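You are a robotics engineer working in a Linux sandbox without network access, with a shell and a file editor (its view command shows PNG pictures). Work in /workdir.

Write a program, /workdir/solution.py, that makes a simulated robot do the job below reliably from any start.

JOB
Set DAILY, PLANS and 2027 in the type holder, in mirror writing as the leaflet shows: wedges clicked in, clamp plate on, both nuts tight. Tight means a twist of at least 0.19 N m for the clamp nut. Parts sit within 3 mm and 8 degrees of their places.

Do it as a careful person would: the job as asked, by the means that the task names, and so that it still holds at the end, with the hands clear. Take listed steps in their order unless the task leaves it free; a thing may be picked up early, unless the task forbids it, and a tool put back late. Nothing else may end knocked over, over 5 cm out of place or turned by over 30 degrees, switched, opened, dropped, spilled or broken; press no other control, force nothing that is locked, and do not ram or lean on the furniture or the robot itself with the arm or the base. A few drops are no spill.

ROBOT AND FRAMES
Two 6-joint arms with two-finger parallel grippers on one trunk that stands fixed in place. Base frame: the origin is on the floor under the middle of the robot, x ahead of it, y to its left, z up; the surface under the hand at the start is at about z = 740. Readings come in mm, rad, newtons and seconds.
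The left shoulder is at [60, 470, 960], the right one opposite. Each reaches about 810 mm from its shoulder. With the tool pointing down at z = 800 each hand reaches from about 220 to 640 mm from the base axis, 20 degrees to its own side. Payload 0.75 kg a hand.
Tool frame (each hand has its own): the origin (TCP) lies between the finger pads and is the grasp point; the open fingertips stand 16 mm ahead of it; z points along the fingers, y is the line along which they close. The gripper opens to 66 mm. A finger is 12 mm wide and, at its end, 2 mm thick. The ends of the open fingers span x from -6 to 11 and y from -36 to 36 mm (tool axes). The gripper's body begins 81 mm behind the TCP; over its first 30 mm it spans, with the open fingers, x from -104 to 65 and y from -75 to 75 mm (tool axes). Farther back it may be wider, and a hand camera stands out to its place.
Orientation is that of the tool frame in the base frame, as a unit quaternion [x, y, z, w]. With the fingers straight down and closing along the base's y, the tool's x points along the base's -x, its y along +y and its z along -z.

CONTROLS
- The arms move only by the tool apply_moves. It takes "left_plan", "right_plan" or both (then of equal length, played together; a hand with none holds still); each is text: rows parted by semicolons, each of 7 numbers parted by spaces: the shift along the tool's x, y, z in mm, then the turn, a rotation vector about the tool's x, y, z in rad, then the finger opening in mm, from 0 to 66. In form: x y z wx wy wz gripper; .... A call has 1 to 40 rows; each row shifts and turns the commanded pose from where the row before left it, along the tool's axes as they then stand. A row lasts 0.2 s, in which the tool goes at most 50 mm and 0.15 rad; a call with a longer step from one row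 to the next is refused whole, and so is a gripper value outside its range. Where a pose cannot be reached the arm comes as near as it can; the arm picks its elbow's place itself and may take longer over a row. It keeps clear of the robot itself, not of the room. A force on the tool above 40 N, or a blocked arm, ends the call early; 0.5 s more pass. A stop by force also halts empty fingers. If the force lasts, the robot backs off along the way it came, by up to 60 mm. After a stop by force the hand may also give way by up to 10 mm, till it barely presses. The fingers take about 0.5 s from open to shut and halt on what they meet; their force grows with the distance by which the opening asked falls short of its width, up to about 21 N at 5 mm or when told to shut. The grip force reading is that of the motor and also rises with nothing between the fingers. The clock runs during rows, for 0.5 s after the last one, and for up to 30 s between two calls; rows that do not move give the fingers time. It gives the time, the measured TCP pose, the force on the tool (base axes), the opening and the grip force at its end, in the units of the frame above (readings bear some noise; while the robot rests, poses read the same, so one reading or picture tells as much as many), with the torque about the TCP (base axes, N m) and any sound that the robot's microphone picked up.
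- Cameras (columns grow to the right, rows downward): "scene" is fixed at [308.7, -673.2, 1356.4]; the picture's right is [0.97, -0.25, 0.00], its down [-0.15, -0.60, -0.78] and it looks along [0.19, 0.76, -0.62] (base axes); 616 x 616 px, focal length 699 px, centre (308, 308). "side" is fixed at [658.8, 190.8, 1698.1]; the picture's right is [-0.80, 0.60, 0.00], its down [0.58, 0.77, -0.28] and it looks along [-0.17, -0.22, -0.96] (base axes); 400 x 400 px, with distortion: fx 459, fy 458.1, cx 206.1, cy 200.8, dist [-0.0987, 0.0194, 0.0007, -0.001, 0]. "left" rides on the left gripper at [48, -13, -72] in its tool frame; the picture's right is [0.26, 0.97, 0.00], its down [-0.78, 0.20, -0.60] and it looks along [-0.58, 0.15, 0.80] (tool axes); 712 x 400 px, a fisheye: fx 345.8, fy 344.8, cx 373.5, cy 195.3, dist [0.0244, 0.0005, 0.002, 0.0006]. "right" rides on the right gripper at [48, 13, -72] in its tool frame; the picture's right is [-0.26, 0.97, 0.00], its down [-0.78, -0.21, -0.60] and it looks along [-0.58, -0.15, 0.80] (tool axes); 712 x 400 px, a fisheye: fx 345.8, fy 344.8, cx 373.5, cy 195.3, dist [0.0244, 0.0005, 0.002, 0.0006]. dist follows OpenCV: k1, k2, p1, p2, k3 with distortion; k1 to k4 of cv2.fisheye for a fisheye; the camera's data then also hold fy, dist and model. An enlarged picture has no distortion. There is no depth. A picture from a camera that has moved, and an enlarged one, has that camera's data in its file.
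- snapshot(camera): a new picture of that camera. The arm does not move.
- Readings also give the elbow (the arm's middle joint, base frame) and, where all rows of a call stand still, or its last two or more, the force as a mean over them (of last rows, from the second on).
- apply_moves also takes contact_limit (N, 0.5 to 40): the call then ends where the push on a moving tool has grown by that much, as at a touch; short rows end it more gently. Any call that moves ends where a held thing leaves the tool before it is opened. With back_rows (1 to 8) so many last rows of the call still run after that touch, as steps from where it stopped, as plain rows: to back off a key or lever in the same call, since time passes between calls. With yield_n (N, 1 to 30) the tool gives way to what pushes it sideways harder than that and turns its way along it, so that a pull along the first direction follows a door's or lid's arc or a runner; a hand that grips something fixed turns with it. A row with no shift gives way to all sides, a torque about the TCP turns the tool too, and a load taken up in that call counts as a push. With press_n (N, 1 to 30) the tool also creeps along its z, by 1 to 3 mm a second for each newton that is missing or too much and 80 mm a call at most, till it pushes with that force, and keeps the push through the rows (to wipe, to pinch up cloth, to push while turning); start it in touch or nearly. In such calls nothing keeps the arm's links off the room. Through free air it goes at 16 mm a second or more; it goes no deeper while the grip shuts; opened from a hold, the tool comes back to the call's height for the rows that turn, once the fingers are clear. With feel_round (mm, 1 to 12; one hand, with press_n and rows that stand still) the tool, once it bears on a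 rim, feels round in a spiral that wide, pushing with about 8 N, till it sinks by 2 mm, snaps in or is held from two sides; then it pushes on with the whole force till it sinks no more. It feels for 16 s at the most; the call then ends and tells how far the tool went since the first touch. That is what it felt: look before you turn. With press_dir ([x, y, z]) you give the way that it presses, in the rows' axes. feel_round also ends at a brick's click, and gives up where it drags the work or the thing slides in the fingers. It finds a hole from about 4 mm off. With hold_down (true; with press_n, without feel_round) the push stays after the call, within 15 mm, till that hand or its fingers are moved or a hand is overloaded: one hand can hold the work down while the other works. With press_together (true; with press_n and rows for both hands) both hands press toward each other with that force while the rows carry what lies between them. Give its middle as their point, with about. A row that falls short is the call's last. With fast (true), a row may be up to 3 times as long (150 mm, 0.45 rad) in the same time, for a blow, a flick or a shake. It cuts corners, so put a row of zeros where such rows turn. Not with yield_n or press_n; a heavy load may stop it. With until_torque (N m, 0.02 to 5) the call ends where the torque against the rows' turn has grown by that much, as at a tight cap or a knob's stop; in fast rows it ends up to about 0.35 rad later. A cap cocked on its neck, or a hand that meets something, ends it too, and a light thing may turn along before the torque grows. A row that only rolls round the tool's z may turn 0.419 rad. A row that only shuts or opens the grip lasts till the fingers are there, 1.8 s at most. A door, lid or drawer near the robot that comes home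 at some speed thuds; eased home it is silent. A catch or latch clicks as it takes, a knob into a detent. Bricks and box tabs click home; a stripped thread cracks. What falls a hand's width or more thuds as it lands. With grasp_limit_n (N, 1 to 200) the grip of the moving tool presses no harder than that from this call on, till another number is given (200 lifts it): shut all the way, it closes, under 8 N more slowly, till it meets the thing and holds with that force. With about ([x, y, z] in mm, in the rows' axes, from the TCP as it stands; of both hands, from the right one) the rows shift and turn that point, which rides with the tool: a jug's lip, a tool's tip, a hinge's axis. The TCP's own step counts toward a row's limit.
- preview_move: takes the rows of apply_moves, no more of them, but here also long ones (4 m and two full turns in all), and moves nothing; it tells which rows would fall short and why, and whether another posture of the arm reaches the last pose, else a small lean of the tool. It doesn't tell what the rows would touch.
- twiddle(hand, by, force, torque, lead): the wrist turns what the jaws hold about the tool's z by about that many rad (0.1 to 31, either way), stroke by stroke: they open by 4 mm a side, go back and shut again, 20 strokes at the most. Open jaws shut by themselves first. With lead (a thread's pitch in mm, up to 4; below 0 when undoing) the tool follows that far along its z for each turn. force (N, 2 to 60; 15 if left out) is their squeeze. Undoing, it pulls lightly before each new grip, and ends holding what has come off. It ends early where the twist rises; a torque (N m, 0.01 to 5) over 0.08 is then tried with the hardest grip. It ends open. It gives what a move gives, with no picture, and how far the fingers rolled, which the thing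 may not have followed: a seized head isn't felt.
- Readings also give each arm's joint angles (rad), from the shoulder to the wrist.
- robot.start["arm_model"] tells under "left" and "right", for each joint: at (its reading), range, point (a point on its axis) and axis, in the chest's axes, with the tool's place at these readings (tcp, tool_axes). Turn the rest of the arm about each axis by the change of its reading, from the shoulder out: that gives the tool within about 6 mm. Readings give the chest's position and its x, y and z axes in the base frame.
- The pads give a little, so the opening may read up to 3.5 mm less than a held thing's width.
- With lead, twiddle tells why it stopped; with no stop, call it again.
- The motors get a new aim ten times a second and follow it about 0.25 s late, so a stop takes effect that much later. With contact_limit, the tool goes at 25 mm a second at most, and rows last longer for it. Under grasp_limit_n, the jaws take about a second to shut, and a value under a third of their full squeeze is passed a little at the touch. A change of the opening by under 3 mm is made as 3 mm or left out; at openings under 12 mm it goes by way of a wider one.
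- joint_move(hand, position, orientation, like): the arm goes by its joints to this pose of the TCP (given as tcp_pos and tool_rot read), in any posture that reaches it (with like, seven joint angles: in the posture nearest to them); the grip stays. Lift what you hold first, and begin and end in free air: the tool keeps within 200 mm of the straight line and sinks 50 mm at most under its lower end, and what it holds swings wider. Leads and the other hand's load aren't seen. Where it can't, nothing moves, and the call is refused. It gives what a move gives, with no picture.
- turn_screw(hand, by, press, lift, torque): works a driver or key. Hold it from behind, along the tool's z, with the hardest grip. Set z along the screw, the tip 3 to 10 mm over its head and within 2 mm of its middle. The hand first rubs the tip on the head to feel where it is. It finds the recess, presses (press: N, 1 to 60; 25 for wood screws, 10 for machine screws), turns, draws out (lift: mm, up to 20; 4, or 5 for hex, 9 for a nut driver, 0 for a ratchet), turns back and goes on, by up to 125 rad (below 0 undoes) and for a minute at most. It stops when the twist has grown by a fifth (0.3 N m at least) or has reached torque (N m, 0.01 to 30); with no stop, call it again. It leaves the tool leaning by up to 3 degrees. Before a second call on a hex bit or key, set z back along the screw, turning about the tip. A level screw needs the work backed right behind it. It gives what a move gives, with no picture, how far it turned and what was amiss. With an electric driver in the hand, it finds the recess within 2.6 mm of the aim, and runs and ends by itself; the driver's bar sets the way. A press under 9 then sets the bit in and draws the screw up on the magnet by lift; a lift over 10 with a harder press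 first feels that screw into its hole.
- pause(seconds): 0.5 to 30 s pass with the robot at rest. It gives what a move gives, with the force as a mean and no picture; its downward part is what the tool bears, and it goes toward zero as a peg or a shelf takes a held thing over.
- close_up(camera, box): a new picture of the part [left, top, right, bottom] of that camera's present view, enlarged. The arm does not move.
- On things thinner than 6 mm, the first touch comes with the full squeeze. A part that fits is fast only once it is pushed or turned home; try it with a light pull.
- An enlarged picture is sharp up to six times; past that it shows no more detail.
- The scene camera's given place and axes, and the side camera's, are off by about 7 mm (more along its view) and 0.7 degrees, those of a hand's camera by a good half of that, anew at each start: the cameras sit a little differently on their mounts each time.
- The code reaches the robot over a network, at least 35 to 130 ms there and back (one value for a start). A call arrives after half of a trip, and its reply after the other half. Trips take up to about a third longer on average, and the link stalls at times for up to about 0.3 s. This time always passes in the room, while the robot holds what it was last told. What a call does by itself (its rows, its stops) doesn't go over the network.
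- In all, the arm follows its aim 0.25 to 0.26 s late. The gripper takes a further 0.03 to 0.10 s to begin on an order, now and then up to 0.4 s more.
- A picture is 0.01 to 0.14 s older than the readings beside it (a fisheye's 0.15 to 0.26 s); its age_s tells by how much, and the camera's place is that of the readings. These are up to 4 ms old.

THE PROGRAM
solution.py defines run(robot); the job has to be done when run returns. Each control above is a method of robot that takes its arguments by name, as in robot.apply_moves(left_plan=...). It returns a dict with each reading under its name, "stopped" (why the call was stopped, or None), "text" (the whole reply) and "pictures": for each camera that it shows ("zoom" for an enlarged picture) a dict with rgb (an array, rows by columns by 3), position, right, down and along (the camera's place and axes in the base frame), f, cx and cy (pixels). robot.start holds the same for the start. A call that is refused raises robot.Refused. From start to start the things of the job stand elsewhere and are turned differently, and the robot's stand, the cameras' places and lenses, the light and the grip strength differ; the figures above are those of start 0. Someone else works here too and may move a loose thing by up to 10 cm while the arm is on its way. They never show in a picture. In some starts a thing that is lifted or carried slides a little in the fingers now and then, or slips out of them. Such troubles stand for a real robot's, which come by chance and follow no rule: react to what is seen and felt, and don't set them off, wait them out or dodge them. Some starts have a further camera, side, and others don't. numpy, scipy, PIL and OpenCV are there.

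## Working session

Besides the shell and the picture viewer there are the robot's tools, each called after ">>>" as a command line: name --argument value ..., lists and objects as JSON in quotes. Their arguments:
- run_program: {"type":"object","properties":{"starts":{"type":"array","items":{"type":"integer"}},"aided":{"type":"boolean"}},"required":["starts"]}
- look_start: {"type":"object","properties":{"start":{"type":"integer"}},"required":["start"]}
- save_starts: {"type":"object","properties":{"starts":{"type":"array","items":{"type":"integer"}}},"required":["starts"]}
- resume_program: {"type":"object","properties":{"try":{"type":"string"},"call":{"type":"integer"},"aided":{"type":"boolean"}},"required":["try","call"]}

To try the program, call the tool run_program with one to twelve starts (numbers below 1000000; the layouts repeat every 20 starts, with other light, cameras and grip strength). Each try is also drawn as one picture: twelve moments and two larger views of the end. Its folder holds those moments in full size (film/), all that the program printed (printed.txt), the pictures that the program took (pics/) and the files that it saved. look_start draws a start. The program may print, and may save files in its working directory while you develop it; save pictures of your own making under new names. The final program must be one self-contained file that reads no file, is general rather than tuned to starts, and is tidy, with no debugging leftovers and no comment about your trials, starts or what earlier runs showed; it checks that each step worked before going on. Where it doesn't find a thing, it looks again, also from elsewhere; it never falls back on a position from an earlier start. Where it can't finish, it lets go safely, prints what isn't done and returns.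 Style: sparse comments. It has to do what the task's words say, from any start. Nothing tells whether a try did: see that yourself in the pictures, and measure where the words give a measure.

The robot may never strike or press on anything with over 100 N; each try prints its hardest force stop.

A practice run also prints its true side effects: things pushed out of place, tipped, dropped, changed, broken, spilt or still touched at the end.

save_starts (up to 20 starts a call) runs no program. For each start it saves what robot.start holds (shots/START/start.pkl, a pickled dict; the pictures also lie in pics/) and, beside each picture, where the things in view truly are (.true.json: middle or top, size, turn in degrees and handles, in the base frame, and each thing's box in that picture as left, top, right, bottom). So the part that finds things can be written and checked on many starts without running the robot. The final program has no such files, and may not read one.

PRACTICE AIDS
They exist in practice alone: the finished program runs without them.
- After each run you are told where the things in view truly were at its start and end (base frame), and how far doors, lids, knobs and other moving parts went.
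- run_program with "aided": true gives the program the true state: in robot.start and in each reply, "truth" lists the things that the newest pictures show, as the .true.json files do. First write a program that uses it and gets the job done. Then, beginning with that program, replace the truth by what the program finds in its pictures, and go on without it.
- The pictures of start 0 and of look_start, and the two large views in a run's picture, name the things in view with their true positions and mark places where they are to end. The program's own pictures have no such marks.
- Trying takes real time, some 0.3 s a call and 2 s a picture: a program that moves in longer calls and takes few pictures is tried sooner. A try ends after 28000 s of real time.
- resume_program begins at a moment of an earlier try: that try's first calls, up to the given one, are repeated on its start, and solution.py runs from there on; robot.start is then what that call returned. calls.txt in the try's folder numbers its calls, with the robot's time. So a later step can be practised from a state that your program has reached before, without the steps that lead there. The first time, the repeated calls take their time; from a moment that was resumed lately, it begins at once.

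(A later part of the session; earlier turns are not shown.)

```bash
cd /workdir && cat src/a_geom.py src/b_vision.py
```

```text
"""Sets DAILY / PLANS / 2027 in the type holder, wedges the rows, fits the clamp plate and tightens its nuts.

Everything is measured in the holder's frame (mm): origin on the mat under its middle, x toward the far
row, y toward the closed end of the channels, z up. The hand cameras tell each arm where it truly is.
"""
import cv2
import numpy as np
from numpy.lib.stride_tricks import sliding_window_view
from scipy import ndimage as ndi
from scipy.linalg import block_diag
from scipy.optimize import least_squares
from scipy.spatial.transform import Rotation

ROWS = ((45.0, 'DAILY'), (0.0, 'PLANS'), (-45.0, '2027'))
FLOOR, STOP, RAIL, BED, STUD_TOP = 12.0, 18.0, 20.0, 28.0, 41.0
CHANNEL, Y_END, Y_STOP = 13.2, 80.4, -43.6
HALF_SIZE = (68.6, 92.6)
STUDS = ((-44.0, -70.7), (44.0, -70.7))
TIP = 16.0
WORKSPACE = (470.0, 0.0, 749.0)

# Outlines of the mirrored type faces, in tenths of a millimetre.
GLYPHS = {
    'D': '-94 -81 93 -82 97 -76 97 -4 82 45 57 67 20 79 -28 77 -66 60 -84 41 -94 11 / -61 -36 -61 -3 -55 16 '
         '-41 30 -22 38 30 36 53 20 63 1 64 -38 60 -43 -55 -44',
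    'A': '-94 -81 92 -24 97 -17 97 21 -78 79 -92 80 -95 47 -50 34 -44 22 -45 -26 -53 -33 -95 -47 / -14 -17 -10'
         ' 23 42 9 56 1 -8 -21',
    'I': '-93 -24 -83 -25 93 -24 97 -20 97 16 93 20 -92 20',
    'L': '-95 70 -92 -72 96 -70 95 -29 -58 -28 -61 -23 -61 71',
    'Y': '-95 -17 -18 -21 84 -79 95 -80 96 -42 33 -11 22 1 96 42 97 77 90 79 -19 17 -93 17',
    'P': '-94 -77 -58 -81 96 -79 95 26 82 58 70 71 53 77 18 79 -8 66 -31 25 -29 -23 -32 -35 -95 -38 / 2 -36 1 '
         '5 6 25 20 36 42 39 52 35 63 21 65 -32 58 -36',
    'N': '-94 -80 92 -82 97 -77 97 -35 -11 24 -38 42 92 44 97 48 97 77 -92 79 -95 38 -90 28 31 -36 38 -43 32 '
         '-46 -92 -46',
    'S': '-81 -58 -55 -79 -45 -80 -40 -75 -35 -42 -48 -36 -56 -27 -64 -6 -64 16 -53 39 -35 41 -17 22 -4 -38 10'
         ' -61 29 -71 52 -72 76 -62 91 -40 97 -12 97 21 91 50 70 71 52 75 46 71 45 38 61 28 68 13 65 -20 56 '
         '-31 38 -30 27 -16 14 43 -4 72 -27 81 -51 81 -67 75 -86 53 -95 25 -91 -35',
    '2': '-94 -65 -68 -66 -48 -56 -19 -30 17 14 34 24 55 23 66 11 63 -15 40 -27 43 -62 52 -64 66 -59 89 -38 97'
         ' -15 97 17 90 41 67 61 24 61 4 50 -20 26 -29 10 -60 -16 -63 -13 -61 65 -93 65',
    '0': '-95 -13 -79 -46 -53 -61 -31 -66 36 -66 65 -57 85 -42 96 -17 95 22 75 49 46 60 -32 61 -72 47 -86 33 '
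         '-95 12 / -64 5 -56 15 -41 21 15 24 51 19 65 8 68 -2 64 -13 51 -24 -10 -29 -45 -25 -55 -20 -63 -11',
    '7': '-94 -38 -63 -39 -30 -30 16 -7 53 20 61 21 64 16 64 -65 92 -69 97 -65 97 63 67 65 28 40 -33 10 -55 4 '
         '-92 1',
    'E': '-92 -78 96 -77 97 70 64 70 62 -35 25 -36 21 -32 20 62 8 65 -14 61 -14 -32 -18 -36 -56 -36 -61 -30 '
         '-60 76 -91 79 -95 75',
    'K': '-94 -80 95 -81 96 -41 25 -43 19 -37 97 33 97 68 89 70 52 39 23 7 10 5 -9 24 -21 27 -25 35 -58 55 -87'
         ' 80 -96 79 -96 38 -10 -22 -11 -28 -27 -41 -92 -41 -96 -48',
}


class Failed(Exception):
    pass


def rotm(v):
    return Rotation.from_rotvec(np.asarray(v, float)).as_matrix()


def rotv(R):
    return Rotation.from_matrix(R).as_rotvec()


def pose(R, p):
    T = np.eye(4)
    T[:3, :3], T[:3, 3] = R, p
    return T


def shift(x=0.0, y=0.0, z=0.0):
    return pose(np.eye(3), [x, y, z])


def flat(x, y, z=0.0, yaw=0.0):
    return pose(rotm([0, 0, yaw]), [x, y, z])


def twist(d):
    return pose(rotm(d[3:]), d[:3])


def nudged(T, d):
    return pose(rotm(d[3:]) @ T[:3, :3], T[:3, 3] + d[:3])


def untwist(T):
    return np.r_[T[:3, 3], rotv(T[:3, :3])]


def inv(T):
    return pose(T[:3, :3].T, -T[:3, :3].T @ T[:3, 3])


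def apply(T, X):
    return np.asarray(X, float) @ T[:3, :3].T + T[:3, 3]


def yaw_of(T):
    return np.arctan2(T[1, 0] - T[0, 1], T[0, 0] + T[1, 1])


def heading_of(tool):
    return yaw_of(tool * [1, -1, -1, 1])


def wrap(angle, period=2 * np.pi):
    return (angle + period / 2) % period - period / 2


def spread(*sigmas):
    return np.diag(np.square(np.array(sigmas, float)))


def leaning(heading, lean):
    """Tool axes for fingers that lean from straight down toward a heading (degrees), camera on the upper side."""
    down = np.diag([1.0, -1.0, -1.0])
    return rotm([0, 0, np.radians(heading)]) @ rotm([0, -np.radians(lean), 0]) @ down


def tips_at(point, R):
    return pose(R, np.asarray(point, float) - TIP * R[:, 2])
# What may cover a spot in a picture; an outline is looked for under everything up to its own level.
FITTED, HELD, FINGER = 1, 2, 3


class Edges:
    """Points along edges, each with its direction and the side on which the even face lies."""

    def __init__(self, segments, step, shade, level, bars=None):
        X, along, inward, hiding = [], [], [], []
        for a, b, *flag in segments:
            a, b = np.array(a, float), np.array(b, float)
            length = np.linalg.norm(b - a)
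            n, d = max(1, int(round(length / step))), (b - a) / length
            X += [a + (b - a) * (k + 0.5) / n for k in range(n)]
            along += [d] * n
            inward += [[-d[1], d[0], 0]] * n
            hiding += [bool(flag)] * n
        self.X, self.along, self.inward, self.hiding = map(np.array, (X, along, inward, hiding))
        self.shade, self.level, self.bars = shade, level, bars

    def in_sight(self, eye):
        if self.bars is None:
            return np.ones(len(self.X), bool)
        ray = eye - self.X
        behind = (ray * self.inward).sum(1) < 0
        ray = np.where(np.abs(ray) < 1e-9, 1e-9, ray)[:, None]
        a, b = (self.bars[:, 0] + 0.05 - self.X[:, None]) / ray, (self.bars[:, 1] - 0.05 - self.X[:, None]) / ray
        blocked = (np.maximum(a, b).min(2) > np.maximum(np.minimum(a, b).max(2), 0)).any(1)
        return np.where(self.hiding, behind, ~blocked)


def loop(points, z):
    points = [(x, y, z) for x, y in points]
    return list(zip(points, points[1:] + points[:1]))


def rectangle(x0, x1, y0, y1):
    return np.array([(x0, y0), (x1, y0), (x1, y1), (x0, y1)], float)


def circle(x, y, r, n=24):
    a = np.arange(n) * 2 * np.pi / n
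    return np.c_[np.cos(a), np.sin(a)] * r / np.cos(np.pi / n) + [x, y]


def holder_model(bevel=0.95, side=68.6, end=92.6, bed=-54.8):
    rails = [(-side, -45 - CHANNEL), (-45 + CHANNEL, -CHANNEL), (CHANNEL, 45 - CHANNEL), (45 + CHANNEL, side)]
    bars = [(a, b, Y_STOP, Y_END, RAIL) for a, b in rails]
    bars += [(-side, side, Y_END, end, RAIL), (-side - 0.5, side + 0.5, -end - 0.5, bed, BED)]
    segments = []
    for x0, x1, y0, y1, z in bars:
        segments += loop(rectangle(x0 + bevel, x1 - bevel, y0 + bevel, y1 - bevel), z)
    segments += loop(rectangle(-side + 0.5, side - 0.5, bed, Y_STOP - bevel), STOP)
    for x, _ in ROWS:
        outline = rectangle(x - CHANNEL, x + CHANNEL, Y_STOP, Y_END)
        segments += loop(outline, FLOOR)
        for k, (a, b) in enumerate(loop(outline, 0)):
            z = (RAIL if k else STOP) - bevel
            segments.append(((*a[:2], z), (*b[:2], z), 'hiding'))
    bars.append((-side, side, bed, Y_STOP, STOP))
    return Edges(segments, 2.5, 'light', 0, np.array([[(x0, y0, 0), (x1, y1, z)] for x0, x1, y0, y1, z in bars], float))


HOLDER = holder_model()


def tone(rgb, name):
    r, g, b = np.moveaxis(rgb.astype(np.float32), -1, 0)
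    return {'light': lambda: 0.3 * r + 0.5 * g + 0.2 * b, 'grey': lambda: np.minimum(np.minimum(r, g), b),
            'red': lambda: np.maximum(r - 1.6 * g + 0.4 * b, 0), 'green': lambda: np.maximum(g - r + 15, 0)}[name]()


def lattice(counts, step):
    return np.moveaxis(np.mgrid[-counts[0]:counts[0] + 1, -counts[1]:counts[1] + 1], 0, -1) * step


def raised(points, z):
    return np.concatenate([points, np.full(points.shape[:-1] + (1,), z)], -1)


class Kind:
    """A sort of part: its box, and the bright outline on top by which it is found."""

    def __init__(self, name, size, top, shade, enough, outlines, period=2 * np.pi):
        self.name, self.size, self.top, self.shade, self.period = name, np.array(size, float), top, shade, period
        self.glare = 1e-3 if name in ('wedge', 'plate') else 0.5
        self.enough, self.plain = enough, 0.85 if size[1] < 50 else 0.7
        self.outlines = []
        for k, points in enumerate(outlines):
            anticlockwise = cv2.contourArea(points.astype(np.float32), True) > 0
            self.outlines.append(points if anticlockwise == (k == 0) else points[::-1])
        self.segments = np.array([s for o in self.outlines for s in loop(o, top)])
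        self.edges = Edges(self.segments, 1.0 if size[1] < 50 else 2.0, shade, HELD)
        self.reach = self.size[:2] / 2 + (-1.3 if name in GLYPHS else 2.5)
        self.step = 0.7 if size[1] < 50 else 2.0
        self.counts = (self.reach / self.step).astype(int)
        self.grid = lattice(self.counts, self.step).reshape(-1, 2)
        canvas = np.zeros((1400, 1400), np.float32)
        cv2.fillPoly(canvas, [np.round(o[:, ::-1] * 10 + 700).astype(np.int32) for o in self.outlines], 1.0)
        self.area, self.centroid = canvas.sum() / 100, (np.argwhere(canvas).mean(0) - 700) / 10
        self.pattern = ndi.map_coordinates(cv2.GaussianBlur(canvas, (0, 0), 5), (self.grid * 10 + 700).T, order=1)

    def corners(self, pad=0.0):
        half = self.size[:2] / 2 + pad
        rim = rectangle(-half[0], half[0], -half[1], half[1])
        rim = np.vstack([np.linspace(a, b, 4, endpoint=False) for a, b in zip(rim, np.roll(rim, -1, 0))])
        return np.vstack([raised(rim, z) for z in (0, self.top)])


KINDS = {name: Kind(name, (25, 25 if name.isdigit() else 20, 29), 31.0, 'light', 0.75,
                    [np.array(part.split(), float).reshape(-1, 2) / 10 for part in text.split('/')],
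                    np.pi if name in 'INS0' else 2 * np.pi) for name, text in GLYPHS.items()}
KINDS['wedge'] = Kind('wedge', (25, 22, 16), 16.0, 'red', 0.62, [rectangle(-12.5, 12.5, -11, 11)], np.pi)
KINDS['nut'] = Kind('nut', (24, 24, 10), 10.0, 'grey', 0.6, [circle(0, 0, 12, 48), circle(0, 0, 3.1, 16)], 1e-6)
KINDS['plate'] = Kind('plate', (64, 124, 4), 4.0, 'green', 0.6,
                      [rectangle(-31.9, 31.9, -61.9, 61.9), circle(14, 44, 3.7), circle(14, -44, 3.7)])
KNOB = np.array([2.0, 0.0])


def likeness(samples, pattern, seen=None):
    weight = np.ones(samples.shape) if seen is None else seen.astype(float)
    total = weight.sum(-1, keepdims=True) + 1e-9
    a = (samples - (samples * weight).sum(-1, keepdims=True) / total) * weight
    b = (pattern - (pattern * weight).sum(-1, keepdims=True) / total) * weight
    return (a * b).sum(-1) / np.sqrt((a * a).sum(-1) * (b * b).sum(-1) + 1e-6)


class View:
    """A picture, its camera's pose in the holder's frame, and a mask of what is covered in it."""

    def __init__(self, picture, camera):
        self.picture, self.camera = picture, camera
        self.covered = np.zeros(picture['rgb'].shape[:2], np.uint8)
        self.tones = {}

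    def tone(self, name):
        if name not in self.tones:
            self.tones[name] = tone(self.picture['rgb'], name)
        return self.tones[name]

    def pixels(self, X, T=np.eye(4)):
        p = self.picture
        x, y, z = np.moveaxis(apply(inv(self.camera) @ T, X), -1, 0)
        if p.get('model') == 'fisheye':
            r = np.hypot(x, y) + 1e-9
            t = np.arctan2(r, z)
            scale = t * np.polyval([*p['dist'][::-1], 1], t * t) / r
        else:
            scale = 1 / np.maximum(z, 1e-3)
        return np.stack([p['cx'] + p['f'] * x * scale, p['cy'] + p.get('fy', p['f']) * y * scale], -1) - 0.5

    def sample(self, image, u, outside=None):
        if outside is None:
            return ndi.map_coordinates(image, [u[..., 1], u[..., 0]], order=1, mode='nearest')
        return ndi.map_coordinates(image, [u[..., 1], u[..., 0]], order=0, cval=outside)

    def seen(self, u, level=HELD):
        return self.sample(self.covered, u, FINGER) <= level

    def cover(self, X, T, level):
        u = np.clip(self.pixels(X, T), -4000, 4000).astype(np.int32)
        self.covered = np.maximum(self.covered, cv2.fillConvexPoly(np.zeros_like(self.covered), cv2.convexHull(u), level))

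    def cover_fingers(self, tool, opening):
        for sign in (-1, 1):
            corners = np.array([(24, 60, -52), (22, 25, -45), (7, 1, 17), (6, -0.5, 17), (-7, -0.5, 17),
                                (-42, 2.5, -75), (-20, 70, -70), (24, 60, -52)], float)
            corners[:, 1] = sign * (corners[:, 1] + opening / 2)
            X = np.vstack([np.linspace(a, b, 10) for a, b in zip(corners, corners[1:])])
            outline = [np.clip(self.pixels(X, tool), -4000, 4000).astype(np.int32)]
            cv2.fillPoly(self.covered, outline, FINGER)
            cv2.polylines(self.covered, outline, True, FINGER, int(self.picture['f'] / 35))

    def fingertip(self, T, side, radius=60):
        """The pixel of a dark finger's foremost corner, which is expected at T."""
        corners = np.array([(0, 0, 0), (0, 2, 0), (-12, 0, 0), (-12, 2, 0), (5, 0, -20), (5, 9, -20), (-20, 0, -20)])
        u = self.pixels(corners * [1, side, 1], T)
        inside = np.zeros((2 * radius + 1,) * 2, np.float32)
        cv2.fillConvexPoly(inside, cv2.convexHull(np.round(u - u[0] + radius).astype(np.int32)), 1)
        weight = np.maximum(1 - np.linalg.norm(lattice((radius, radius), 1 / radius), axis=2), 0)
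        light = cv2.GaussianBlur(self.picture['rgb'].max(2).astype(np.float32), (0, 0), 1)
        outer, inner = (cv2.filter2D(np.log(light + 12), -1, k / k.sum()) for k in (weight * (1 - inside), weight * inside))
        rows, columns = np.indices(light.shape)
        best = np.where(np.hypot(columns - u[0, 0], rows - u[0, 1]) < 180, outer - inner, -9).argmax()
        low, high = np.exp(inner.flat[best]) - 12, np.exp(outer.flat[best]) - 12
        dark = cv2.morphologyEx((light < 0.8 * low + 0.2 * high).astype(np.uint8), cv2.MORPH_OPEN, np.ones((5, 5), np.uint8))
        near = np.hypot(columns - columns.flat[best], rows - rows.flat[best]) < 12
        best = np.where(near & (dark > 0), rows + 0.5 * side * columns, np.inf).argmin()
        return columns.flat[best], rows.flat[best]

    def plan(self, shade, z, centre, half, scale):
        """The picture as seen from above at a height; rows run along x and columns along y."""
        steps = np.arange(-half, half, 1 / scale)
        X = np.stack([*np.meshgrid(centre[0] + steps, centre[1] + steps, indexing='ij'),
                      np.full((len(steps),) * 2, z)], -1)
        u = self.pixels(X)
        return self.sample(self.tone(shade), u), self.seen(u), X

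    def profiles(self, edges, T, offsets, reach):
        """For each edge point in view, how much each offset along its normal looks like the end of the even face."""
        keep = edges.in_sight((inv(T) @ self.camera)[:3, 3]) & self.seen(self.pixels(edges.X, T), edges.level)
        X = edges.X[keep]
        u = self.pixels(X, T)
        t = self.pixels(X + 0.2 * edges.along[keep], T) - u
        t /= np.linalg.norm(t, axis=1, keepdims=True) + 1e-9
        n = np.c_[-t[:, 1], t[:, 0]]
        n *= np.sign(((u - self.pixels(X + 0.2 * edges.inward[keep], T)) * n).sum(1, keepdims=True))
        line = u[:, None] + n[:, None] * offsets[:, None]
        values = sum(self.sample(self.tone(edges.shade), line + k * t[:, None]) for k in (-1.5, 0, 1.5)) / 3
        slope = ndi.gaussian_filter1d(values, 1.2, axis=1, order=1) * 2
        inside = np.roll(values, 6, 1)
        strength, full = (-slope, 0.08) if edges.bars is None else (np.abs(slope), 0.03)
        strength = strength / (inside + 25)
        before = np.roll(ndi.maximum_filter1d(np.abs(slope), 6, axis=1), 8, 1) / (inside + 25)
        a, c = np.roll(strength, 1, 1), np.roll(strength, -1, 1)
        peak = (strength >= a) & (strength > c)
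        seen = self.seen(line, edges.level)
        usable = seen & (np.abs(offsets) <= reach) & (inside > 0.3 * np.percentile(values[seen] if seen.any() else 0, 90))
        score = np.clip((strength - 1.2 * before - 0.008) / full, 0, 1) * peak * usable
        exact = offsets + 0.25 * (a - c) / np.minimum(a - 2 * strength + c, -1e-9)
        return X, u, n, np.where(peak, exact, offsets), score

    def fit(self, outlines, T, prior, reach, glare=1e-3):
        """Refines a pose on edges, which glare may widen by about so many pixels.
        Returns the pose, its covariance, and the number and share of points that agree."""
        information, d = np.linalg.inv(block_diag(prior, glare ** 2)), np.zeros(7)
        steps = np.diag([0.01] * 3 + [1e-4] * 3 + [0.01])
        for k, radius in enumerate([reach] + [r for r in (10, 7, 5, 3.5, 2.5, 2.5) if r < reach]):
            offsets = np.arange(-radius - 7, radius + 3.1, 0.5)
            X, u, n, exact, score = map(np.concatenate, zip(*(self.profiles(edges, T @ twist(d[:6]), offsets, radius)
                                                              for edges in outlines)))
            if len(X) < 10:
                return T, prior, 0, 0.0
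            expected, width = np.full(len(u), d[6]), radius / 2
            if k == 0 and reach > 6:
                expected, width = n @ best_shift(n, offsets, score, reach), 4.0
            best = np.arange(len(u)), (score * np.exp(-0.5 * ((offsets - expected[:, None]) / width) ** 2)).argmax(1)
            found, trust, error = u + n * exact[best][:, None], score[best], expected - exact[best]

            def residual(e):
                return ((self.pixels(X, T @ twist(e[:6])) - found) * n).sum(1) + e[6]
            for _ in range(3):
                r = residual(d)
                J = np.stack([(residual(d + s) - r) / s.sum() for s in steps], 1)
                w = trust / (1 + (error / (0.7 * width)) ** 2) ** 2 / max(3.0, width ** 2)
                total = (J.T * w) @ J + information
                d = d - np.linalg.solve(total, (J.T * w) @ r + information @ d)
                error = residual(d)
        agree = (np.abs(error) < 1.2) & (trust > 0.3)
        return T @ twist(d[:6]), np.linalg.inv(total)[:6, :6], int(agree.sum()), agree.mean()

    def likeness(self, kind, T, least_seen=0.25):
        u = self.pixels(raised(kind.grid, kind.top), T)
        seen = self.seen(u)
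        return likeness(self.sample(self.tone(kind.shade), u), kind.pattern, seen) if seen.mean() > least_seen else 0.0

    def refine(self, kind, T, prior, reach=10):
        """The pose of a part near T, and how like the part the picture is there."""
        T = self.fit([kind.edges], T, prior, reach, kind.glare)[0]
        return T, self.likeness(kind, T)

    def locate(self, kind, T, prior, radius):
        """As refine, for a part that may lie up to a radius (mm) to the side of T."""
        n = int(radius / kind.step)
        u = self.pixels(raised(lattice(kind.counts + n, kind.step), kind.top), T)
        image, seen = (sliding_window_view(a, 2 * kind.counts + 1).reshape((2 * n + 1) ** 2, -1)
                       for a in (self.sample(self.tone(kind.shade), u), self.seen(u)))
        best = (likeness(image, kind.pattern, seen) * (seen.mean(1) > 0.25)).argmax()
        return self.refine(kind, T @ shift(*lattice((n, n), kind.step).reshape(-1, 2)[best]), prior)

    def detect(self, kinds, centre, half, base=0.0):
        """Upright parts of kinds that share a tone and a height, as (kind, pose, likeness)."""
        shade, scale = kinds[0].shade, 2.0
        image, seen, X = self.plan(shade, base + kinds[0].top, centre, half, scale)
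        size = int(scale * (8 + min(kinds[0].size[:2]))) | 1
        local = cv2.dilate(image, np.ones((size, size), np.uint8))
        mask = (image > 0.6 * local) & (local > 45) & seen
        _, _, stats, centroids = cv2.connectedComponentsWithStats(mask.astype(np.uint8))
        found = []
        for area, (column, row) in zip(stats[1:, 4] / scale ** 2, centroids[1:]):
            middle, guesses = X[0, 0, :2] + np.array([row, column]) / scale, []
            for kind in (k for k in kinds if 0.55 < area / k.area < 1.6):
                yaws = np.arange(-kind.period / 2, kind.period / 2, 0.08)
                turns = np.array([rotm([0, 0, a])[:2, :2] for a in yaws])
                points = np.einsum('aij,nj->ain', turns, kind.grid - kind.centroid) + (middle - X[0, 0, :2])[:, None]
                scores = likeness(ndi.map_coordinates(image, np.moveaxis(points, 1, 0) * scale, order=1), kind.pattern)
                for k in {scores.argmax(), (scores.argmax() + len(yaws) // 2) % len(yaws)}:
                    guesses.append((scores[k], kind, flat(*(middle - turns[k] @ kind.centroid), base, yaws[k])))
            guesses = sorted((g for g in guesses if g[0] > 0.55), key=lambda g: -g[0])[:3]
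            fits = [(kind, *self.refine(kind, T, spread(2, 2, 4, 0.01, 0.01, 0.1), 6)) for _, kind, T in guesses]
            fits = [fit for fit in fits if self.likeness(*fit[:2], 0.8 if fit[0].name in GLYPHS else 0.4) > fit[0].plain]
            found += sorted(fits, key=lambda fit: -fit[2])[:1]
        return found

    def find_holder(self, centre, half=190):
        """The pose at which a bright rectangle of the holder's size lies on a dark ground."""
        image, seen, X = self.plan('light', RAIL, centre, half, 0.5)
        image, seen = np.log(image + 10) * seen, seen.astype(np.float32)
        grid = np.moveaxis(np.mgrid[-130:131:2, -130:131:2], 0, -1)
        found = []
        for yaw in np.radians(np.arange(-30, 31, 3)):
            local = grid @ rotm([0, 0, yaw])[:2, :2]
            score = 0
            for axis, sign in ((0, -1), (0, 1), (1, -1), (1, 1)):
                beyond = sign * local[..., axis] - HALF_SIZE[axis]
                band = (np.abs(beyond) < 10) & (np.abs(local[..., 1 - axis]) < HALF_SIZE[1 - axis])
                inner, outer = ((band & side).astype(np.float32) for side in (beyond < 0, beyond > 0))
                a, n, b, m = (cv2.filter2D(i, -1, k / k.sum(), borderType=cv2.BORDER_CONSTANT)
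                              for k in (inner, outer) for i in (image, seen))
                score = score + (a / (n + 1e-3) - b / (m + 1e-3)) * np.clip(3 * np.minimum(n, m), 0, 1)
            best = np.unravel_index(score.argmax(), score.shape)
            found.append((score[best], flat(*X[best][:2], 0, yaw)))
        return max(found, key=lambda f: f[0])[1]


def best_shift(normals, offsets, score, reach):
    score = ndi.gaussian_filter1d(ndi.maximum_filter1d(score, 5, axis=1), 2.5, axis=1)
    shifts = np.mgrid[-reach:reach + 1, -reach:reach + 1].reshape(2, -1).T
    index = np.clip(np.round((shifts @ normals.T - offsets[0]) * 2).astype(int), 0, len(offsets) - 1)
    votes = score[np.arange(len(normals)), index].sum(1)
    return shifts[(votes * (1 - 0.15 * (shifts ** 2).sum(1) / reach ** 2)).argmax()]


def stated_pose(picture):
    R = Rotation.from_matrix(np.stack([picture[k] for k in ('right', 'down', 'along')], 1)).as_matrix()
    return pose(R, picture['position'])
```

```bash
cd /workdir && cat src/c_arm.py
```

```text
JOINTS = [0, 1, 3, 4, 5, 6]
SUBSETS = [np.array([k >> j & 1 for j in range(6)], bool) for k in range(1, 64)]
SCATTER = np.array([1.5, 2.0, 4.0, 3.0, 3.0, 3.0]) * 1e-3
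# How far a joint's command has to lead it when it rises and when it falls, and by how much that may vary.
LEADS = np.array([[6, -8, -3, 5, 2, 5], [-6, -38, -19, -1, -3, -5]]) * 1e-3
LEADS_VARY = np.array([7, 12, 11, 7, 9, 7]) * 1e-3
LEARNING = np.array([0.5, 0.6, 0.3, 0.25, 0.25, 0.2])
STIFFNESS = np.array([43, 265, 227, 10.4, 37, 10.4])
STRAIGHT_ELBOW = 0.197
LOCAL_ERROR = spread(1.5, 1.5, 1.5, 0.008, 0.008, 0.008)
MIDDLE = [173, 0, 573, 400]
FINGERTIPS = np.array([0, 0, TIP])


class Interrupted(Failed):
    pass


class Arm:
    """One arm: its kinematics, an estimate of where its hand truly is, and moves that allow for its friction."""

    def __init__(self, robot, side):
        self.robot, self.side, self.sign = robot, side, 1 if side == 'right' else -1
        model, chest = robot.start['arm_model'][side], np.array(robot.start['chest position'])
        self.at, self.limits = np.array(model['at'])[JOINTS], np.array(model['range'])[JOINTS]
        self.points, self.axes = np.array(model['point'])[JOINTS] + chest, np.array(model['axis'])[JOINTS]
        self.axes /= np.linalg.norm(self.axes, axis=1, keepdims=True)
        self.home = pose(Rotation.from_matrix(np.transpose(model['tool_axes'])).as_matrix(), model['tcp'] + chest)
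        self.snaps = 0
        self.read(robot.start)
        self.command, self.asked = self.chain(self.q), min(self.opening, 66)
        self.mount = inv(self.command) @ stated_pose(robot.start['pictures'][side])
        self.rising, self.falling, self.way = *LEADS, np.ones(6)
        # Joint offsets, the holder's place and yaw in the base frame, and a local error of the tool.
        self.state = np.r_[np.zeros(6), WORKSPACE, np.zeros(7)]
        self.cov = block_diag(spread(0.007, 0.006, 0.009, 0.05, 0.03, 0.04), spread(10, 10, 3.5, 0.03), LOCAL_ERROR)
        self.last_look = self.command
        self.part, self.held, self.calibrated = None, None, False

    def read(self, reply):
        self.reply, self.opening = reply, reply[self.side + '_opening']
        self.snaps += 'snap' in reply.get('text', '').partition('heard')[2]
        q = np.array(reply[self.side + '_joint angles'])[JOINTS]
        T, J = self.chain(q, True)
        self.q = q + J[:3].T @ np.linalg.solve(J[:3] @ J[:3].T + 1e3 * np.eye(3), reply[self.side + '_tcp_pos'] - T[:3, 3])

    def chain(self, q, jacobian=False):
        T, axes, points = np.eye(4), [], []
        for axis, point, R in zip(self.axes, self.points, rotm(self.axes * (q - self.at)[:, None])):
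            axes.append(T[:3, :3] @ axis)
            points.append(apply(T, point))
            T = T @ pose(R, point - R @ point)
        T = T @ self.home
        return (T, np.vstack([np.cross(axes, T[:3, 3] - points).T, np.transpose(axes)])) if jacobian else T

    def inverse(self, T, q):
        q, weight = np.array(q), np.array([1, 1, 1, 200, 200, 200.0])
        for _ in range(40):
            now, J = self.chain(q, True)
            error, J = weight * np.r_[T[:3, 3] - now[:3, 3], rotv(T[:3, :3] @ now[:3, :3].T)], J * weight[:, None]
            if np.abs(error).max() < 0.005:
                break
            step = np.linalg.solve(J.T @ J + 4 * np.eye(6), J.T @ error)
            q += step * min(1, 0.3 / np.abs(step).max())
            q[2] = max(q[2], STRAIGHT_ELBOW + 0.02)
        return q

    def tool_at(self, q, state=None):
        state = self.state if state is None else state
        return nudged(inv(flat(*state[6:10])) @ self.chain(q + state[:6]), state[10:])

    @property
    def tool(self):
        return self.tool_at(self.q)

    def solve(self, goal, near=None):
        T, offsets = flat(*self.state[6:10]) @ nudged(goal, -self.state[10:]), self.state[:6]
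        if near is not None:
            return self.inverse(T, near + offsets) - offsets
        x, y = (T[:3, 3] - 200 * T[:3, 2] - self.points[0])[:2]
        waist, roll = self.axes[0, 2] * (np.arctan2(y, x) + np.array([0, np.pi - heading_of(T)]))
        q = self.inverse(T, [waist, 0.6, 1.2, 0, 1.2, roll]) - offsets
        return np.r_[q[:5], wrap(q[5])]

    def room(self, goal):
        """How far the arm is from being stretched, from a joint's limit and from a straight wrist (rad)."""
        q = self.solve(goal)
        if np.abs(untwist(inv(goal) @ self.tool_at(q))).max() > 0.1:
            return -1.0
        limit = np.minimum(q - self.limits[:, 0], self.limits[:, 1] - q).min()
        return min(q[2] - STRAIGHT_ELBOW, 3 * limit + 0.25, q[4] + 0.2)

    def send(self, commands, **options):
        rows = []
        for T in commands:
            whole = untwist(inv(self.command) @ T)
            n = int(max(np.linalg.norm(whole[:3]) / 49, np.linalg.norm(whole[3:]) / 0.148)) + 1
            for k in range(n):
                row = np.round(untwist(inv(self.command) @ T) / (n - k), 5)
                self.command = self.command @ twist(row)
                rows.append(' '.join('%.5f' % v for v in row) + ' %.1f' % self.asked)
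        for k in range(0, len(rows), 40):
            self.read(self.robot.apply_moves(**{self.side + '_plan': '; '.join(rows[k:k + 40])}, **options))
            if self.reply['stopped'] or 'out of reach' in self.reply['text']:
                self.command = self.chain(self.at_ease())
                raise Interrupted(self.reply['stopped'] or 'a pose was out of reach')

    def load(self, q):
        """Sag and friction of the two joints at the shoulder grow with the hand's distance from it."""
        lever = np.linalg.norm((self.chain(q)[:3, 3] - self.points[0])[:2]) / 600
        return np.array([lever, lever, 1, 1, 1, 1])

    def at_ease(self):
        return self.q + (self.rising + self.falling) / 2 * self.load(self.q)

    def anchor(self):
        """Makes the commanded pose known exactly, by one absolute move on the spot."""
        q = self.at_ease()
        self.command = self.chain(q)
        orientation = Rotation.from_matrix(self.command[:3, :3]).as_quat()
        self.read(self.robot.joint_move(hand=self.side, position=self.command[:3, 3].tolist(),
                                        orientation=orientation.tolist(), like=np.insert(q, 2, 0).tolist()))

    def follow(self, path, still=0, push=None):
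        """Plays joint angles as rows. Against something, push gives the joints' further leads at the end;
        in free air, what is left of the error corrects the usual leads."""
        if (np.abs(path - self.limits.mean(1)) > np.ptp(self.limits, axis=1) / 2).any():
            raise Failed('a pose is out of reach')
        band = (self.rising - self.falling) / 4
        lead = (self.inverse(self.command, self.q) - self.q) / self.load(self.q)
        lead = np.clip(lead, self.falling + band, self.rising - band)
        commands, before, moved = [], self.q, np.zeros(6, bool)
        for k, q in enumerate(path, 1):
            moving = np.abs(q - before) > 2e-5
            self.way = np.where(moving, np.sign(q - before), self.way)
            lead = np.where(moving, np.where(self.way > 0, self.rising, self.falling), lead)
            commands.append(self.chain(q + lead * self.load(q) + (0 if push is None else push * k / len(path))))
            before, moved = q, moved | moving
        self.send(commands + commands[-1:] * still)
        if push is None:
            change = moved * np.clip(LEARNING * (path[-1] - self.q), -0.008, 0.008)
            leads = [self.rising + change * (self.way > 0), self.falling + change * (self.way < 0)]
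            rising, falling = np.clip(leads, LEADS - LEADS_VARY, LEADS + LEADS_VARY)
            crossed = np.maximum(falling + 0.003 - rising, 0)
            self.rising, self.falling = rising + crossed * (self.way < 0), falling - crossed * (self.way > 0)

    def line(self, q, goal, pace):
        """Joint angles that take the TCP along a straight line while the wrist's joints turn evenly."""
        start, change = self.tool_at(q)[:3, 3], self.solve(goal) - q
        way = goal[:3, 3] - start
        n = int(max(np.linalg.norm(way) / pace, np.abs(change).max() / 0.1)) + 3
        shares = [s * s * (3 - 2 * s) for s in np.arange(1, n + 1) / n]
        return [self.solve(pose(self.tool_at(q + s * change)[:3, :3], start + s * way), q + s * change) for s in shares]

    def go(self, *goals, pace=22.0):
        path = [self.q]
        for goal in goals:
            path += self.line(path[-1], goal, pace)
        self.follow(path[1:], 1)

    def miss(self, goal, point, q=None):
        now = self.tool if q is None else self.tool_at(q)
        return np.r_[apply(goal, point) - apply(now, point), np.degrees(rotv(goal[:3, :3] @ now[:3, :3].T))]

    def leads_for(self, force, point):
        T, J = self.chain(self.q + self.state[:6], True)
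        force = rotm([0, 0, self.state[9]]) @ force
        return J.T @ np.r_[force, np.cross(T[:3, :3] @ point, force)] / 1000 / STIFFNESS

    def step(self, goal, point, tolerance, force=None):
        """A short move by those joints that are worth moving; tolerance is in mm and degrees at the point.
        A move that is to touch something names the force (N) that the point adds."""
        exact = self.solve(goal, self.q)
        J = np.stack([self.miss(goal, point, exact + 1e-3 * e) for e in np.eye(6)], 1) * 1e3 / np.c_[tolerance]
        options = []
        for subset in SUBSETS:
            q = self.q.copy()
            q[subset] = exact[subset] - np.linalg.lstsq(J[:, subset], J[:, ~subset] @ (q - exact)[~subset], None)[0]
            scatter = subset * SCATTER * np.where((q - self.q) * self.way < 0, 1.6, 1)
            options.append((np.square(J @ (q - exact)).sum() + np.square(J * scatter).sum(), q))
        change = min(options, key=lambda option: option[0])[1] - self.q
        n = int(np.clip(max(np.abs(change).max() / 0.016, np.linalg.norm(force or 0) / 4), 2, 7)) + 1
        self.follow([self.q + change * k / n for k in range(1, n + 1)], 0, force and self.leads_for(force, point))

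    def settle(self, goal, point, tolerance, tries=5):
        for _ in range(tries):
            if (np.abs(self.miss(goal, point)) <= tolerance).all():
                break
            self.step(goal, point, tolerance)
        return np.abs(self.miss(goal, point) / tolerance).max()

    def grip(self, opening):
        self.asked = opening
        self.send([self.command] * 2)

    def roll(self, angle, pace, opening=None, **options):
        """Rolls the hand about its own axis, after any change of the grip. Returns why the call was stopped, if it was."""
        n, changing = int(abs(angle) / pace) + 1, opening not in (None, self.asked)
        self.asked = opening or self.asked
        rows = ['0 0 0 0 0 %.5f %.1f' % (a, self.asked) for a in [0] * 2 * changing + [angle / n] * n]
        self.read(self.robot.apply_moves(**{self.side + '_plan': '; '.join(rows)}, **options))
        self.command = self.chain(self.at_ease()) if self.reply['stopped'] else self.command @ flat(0, 0, 0, angle)
        return self.reply['stopped'] or ''

    def lift_off(self, opening, rise):
        self.asked = opening
        self.send([self.chain(self.at_ease())] * 2)
        self.go(shift(z=rise) @ self.tool, pace=6)
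        self.anchor()

    def lean_on(self, force):
        """Adds a force (N) at the fingertips to the command, against something that is fixed."""
        self.send([self.chain(self.inverse(self.command, self.q) + self.leads_for(force, FINGERTIPS))])

    @property
    def torque(self):
        """What the wrist's motor puts into a roll, its own friction included (N m)."""
        return -self.chain(self.q)[:3, 2] @ self.reply[self.side + '_moment']

    def look(self, box=None):
        reply = self.robot.close_up(camera=self.side, box=box) if box else self.robot.snapshot(camera=self.side)
        picture, now = reply['pictures']['zoom' if box else self.side], self.chain(self.q)
        moved = untwist(inv(self.last_look) @ now)
        kept = np.exp(-0.03 - np.linalg.norm(moved[:3]) / 150 - np.linalg.norm(moved[3:]) / 0.6)
        scale = np.r_[np.ones(10), np.full(6, kept)]
        self.state, self.cov, self.last_look = self.state * scale, self.cov * np.outer(scale, scale), now
        self.cov[6:, 6:] += block_diag(spread(0.3, 0.3, 0, 0.002), (1 - kept ** 2) * LOCAL_ERROR)
        view = View(picture, self.tool @ self.mount)
        view.cover_fingers(self.tool, self.opening)
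        return view

    def register(self, view, outlines):
        """Corrects the estimate of the hand's pose by outlines of known place; False if they don't fit the view."""
        steps = np.diag(np.sqrt(np.diag(self.cov))) * 0.01
        J = np.stack([untwist(self.tool @ inv(self.tool_at(self.q, self.state + s))) / s.sum() for s in steps], 1)
        expected = J @ self.cov @ J.T
        per_mm = view.picture['f'] / view.camera[2, 3]
        searches = ((4, 0), (10, 0)) if np.trace(expected[:2, :2]) < 30 else ((10, 0), (18, 0), (18, -12), (18, 12))
        fits = [view.fit(outlines, shift(z=z), 4 * expected, int(per_mm * reach) + 2) for reach, z in searches]
        T, cov, count, share = max(fits, key=lambda fit: fit[2])
        if count < 25 or share < (0.3 if np.linalg.norm(apply(T, self.tool[:3, 3]) - self.tool[:3, 3]) < 2 else 0.4):
            return False
        gain = self.cov @ J.T @ np.linalg.inv(expected + 6 * cov + spread(0.15, 0.15, 0.3, 0.006, 0.006, 0.002))
        self.state = self.state + gain @ untwist(T)
        self.cov = (np.eye(16) - gain @ J) @ self.cov
        view.camera = self.tool @ self.mount
        return True

    def calibrate(self, view):
        """Finds the camera's true place on the hand from the two fingertips against a bright ground."""
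        self.mount = inv(self.chain(self.q)) @ stated_pose(view.picture)
        view.camera = self.tool @ self.mount
        tips = np.array([(6, side * (self.opening / 2 + 0.2), TIP) for side in (-1, 1)])
        found = [view.fingertip(self.tool @ shift(*tip), side) for side, tip in zip((-1, 1), tips)]
        fit = least_squares(lambda d: (view.pixels(tips - d, self.tool) - found).ravel(), np.zeros(3))
        if np.abs(fit.fun).max() > 5 or np.linalg.norm(fit.x) > 20:
            return False
        self.mount, self.calibrated = shift(*fit.x) @ self.mount, True
        view.camera = self.tool @ self.mount
        return True
```

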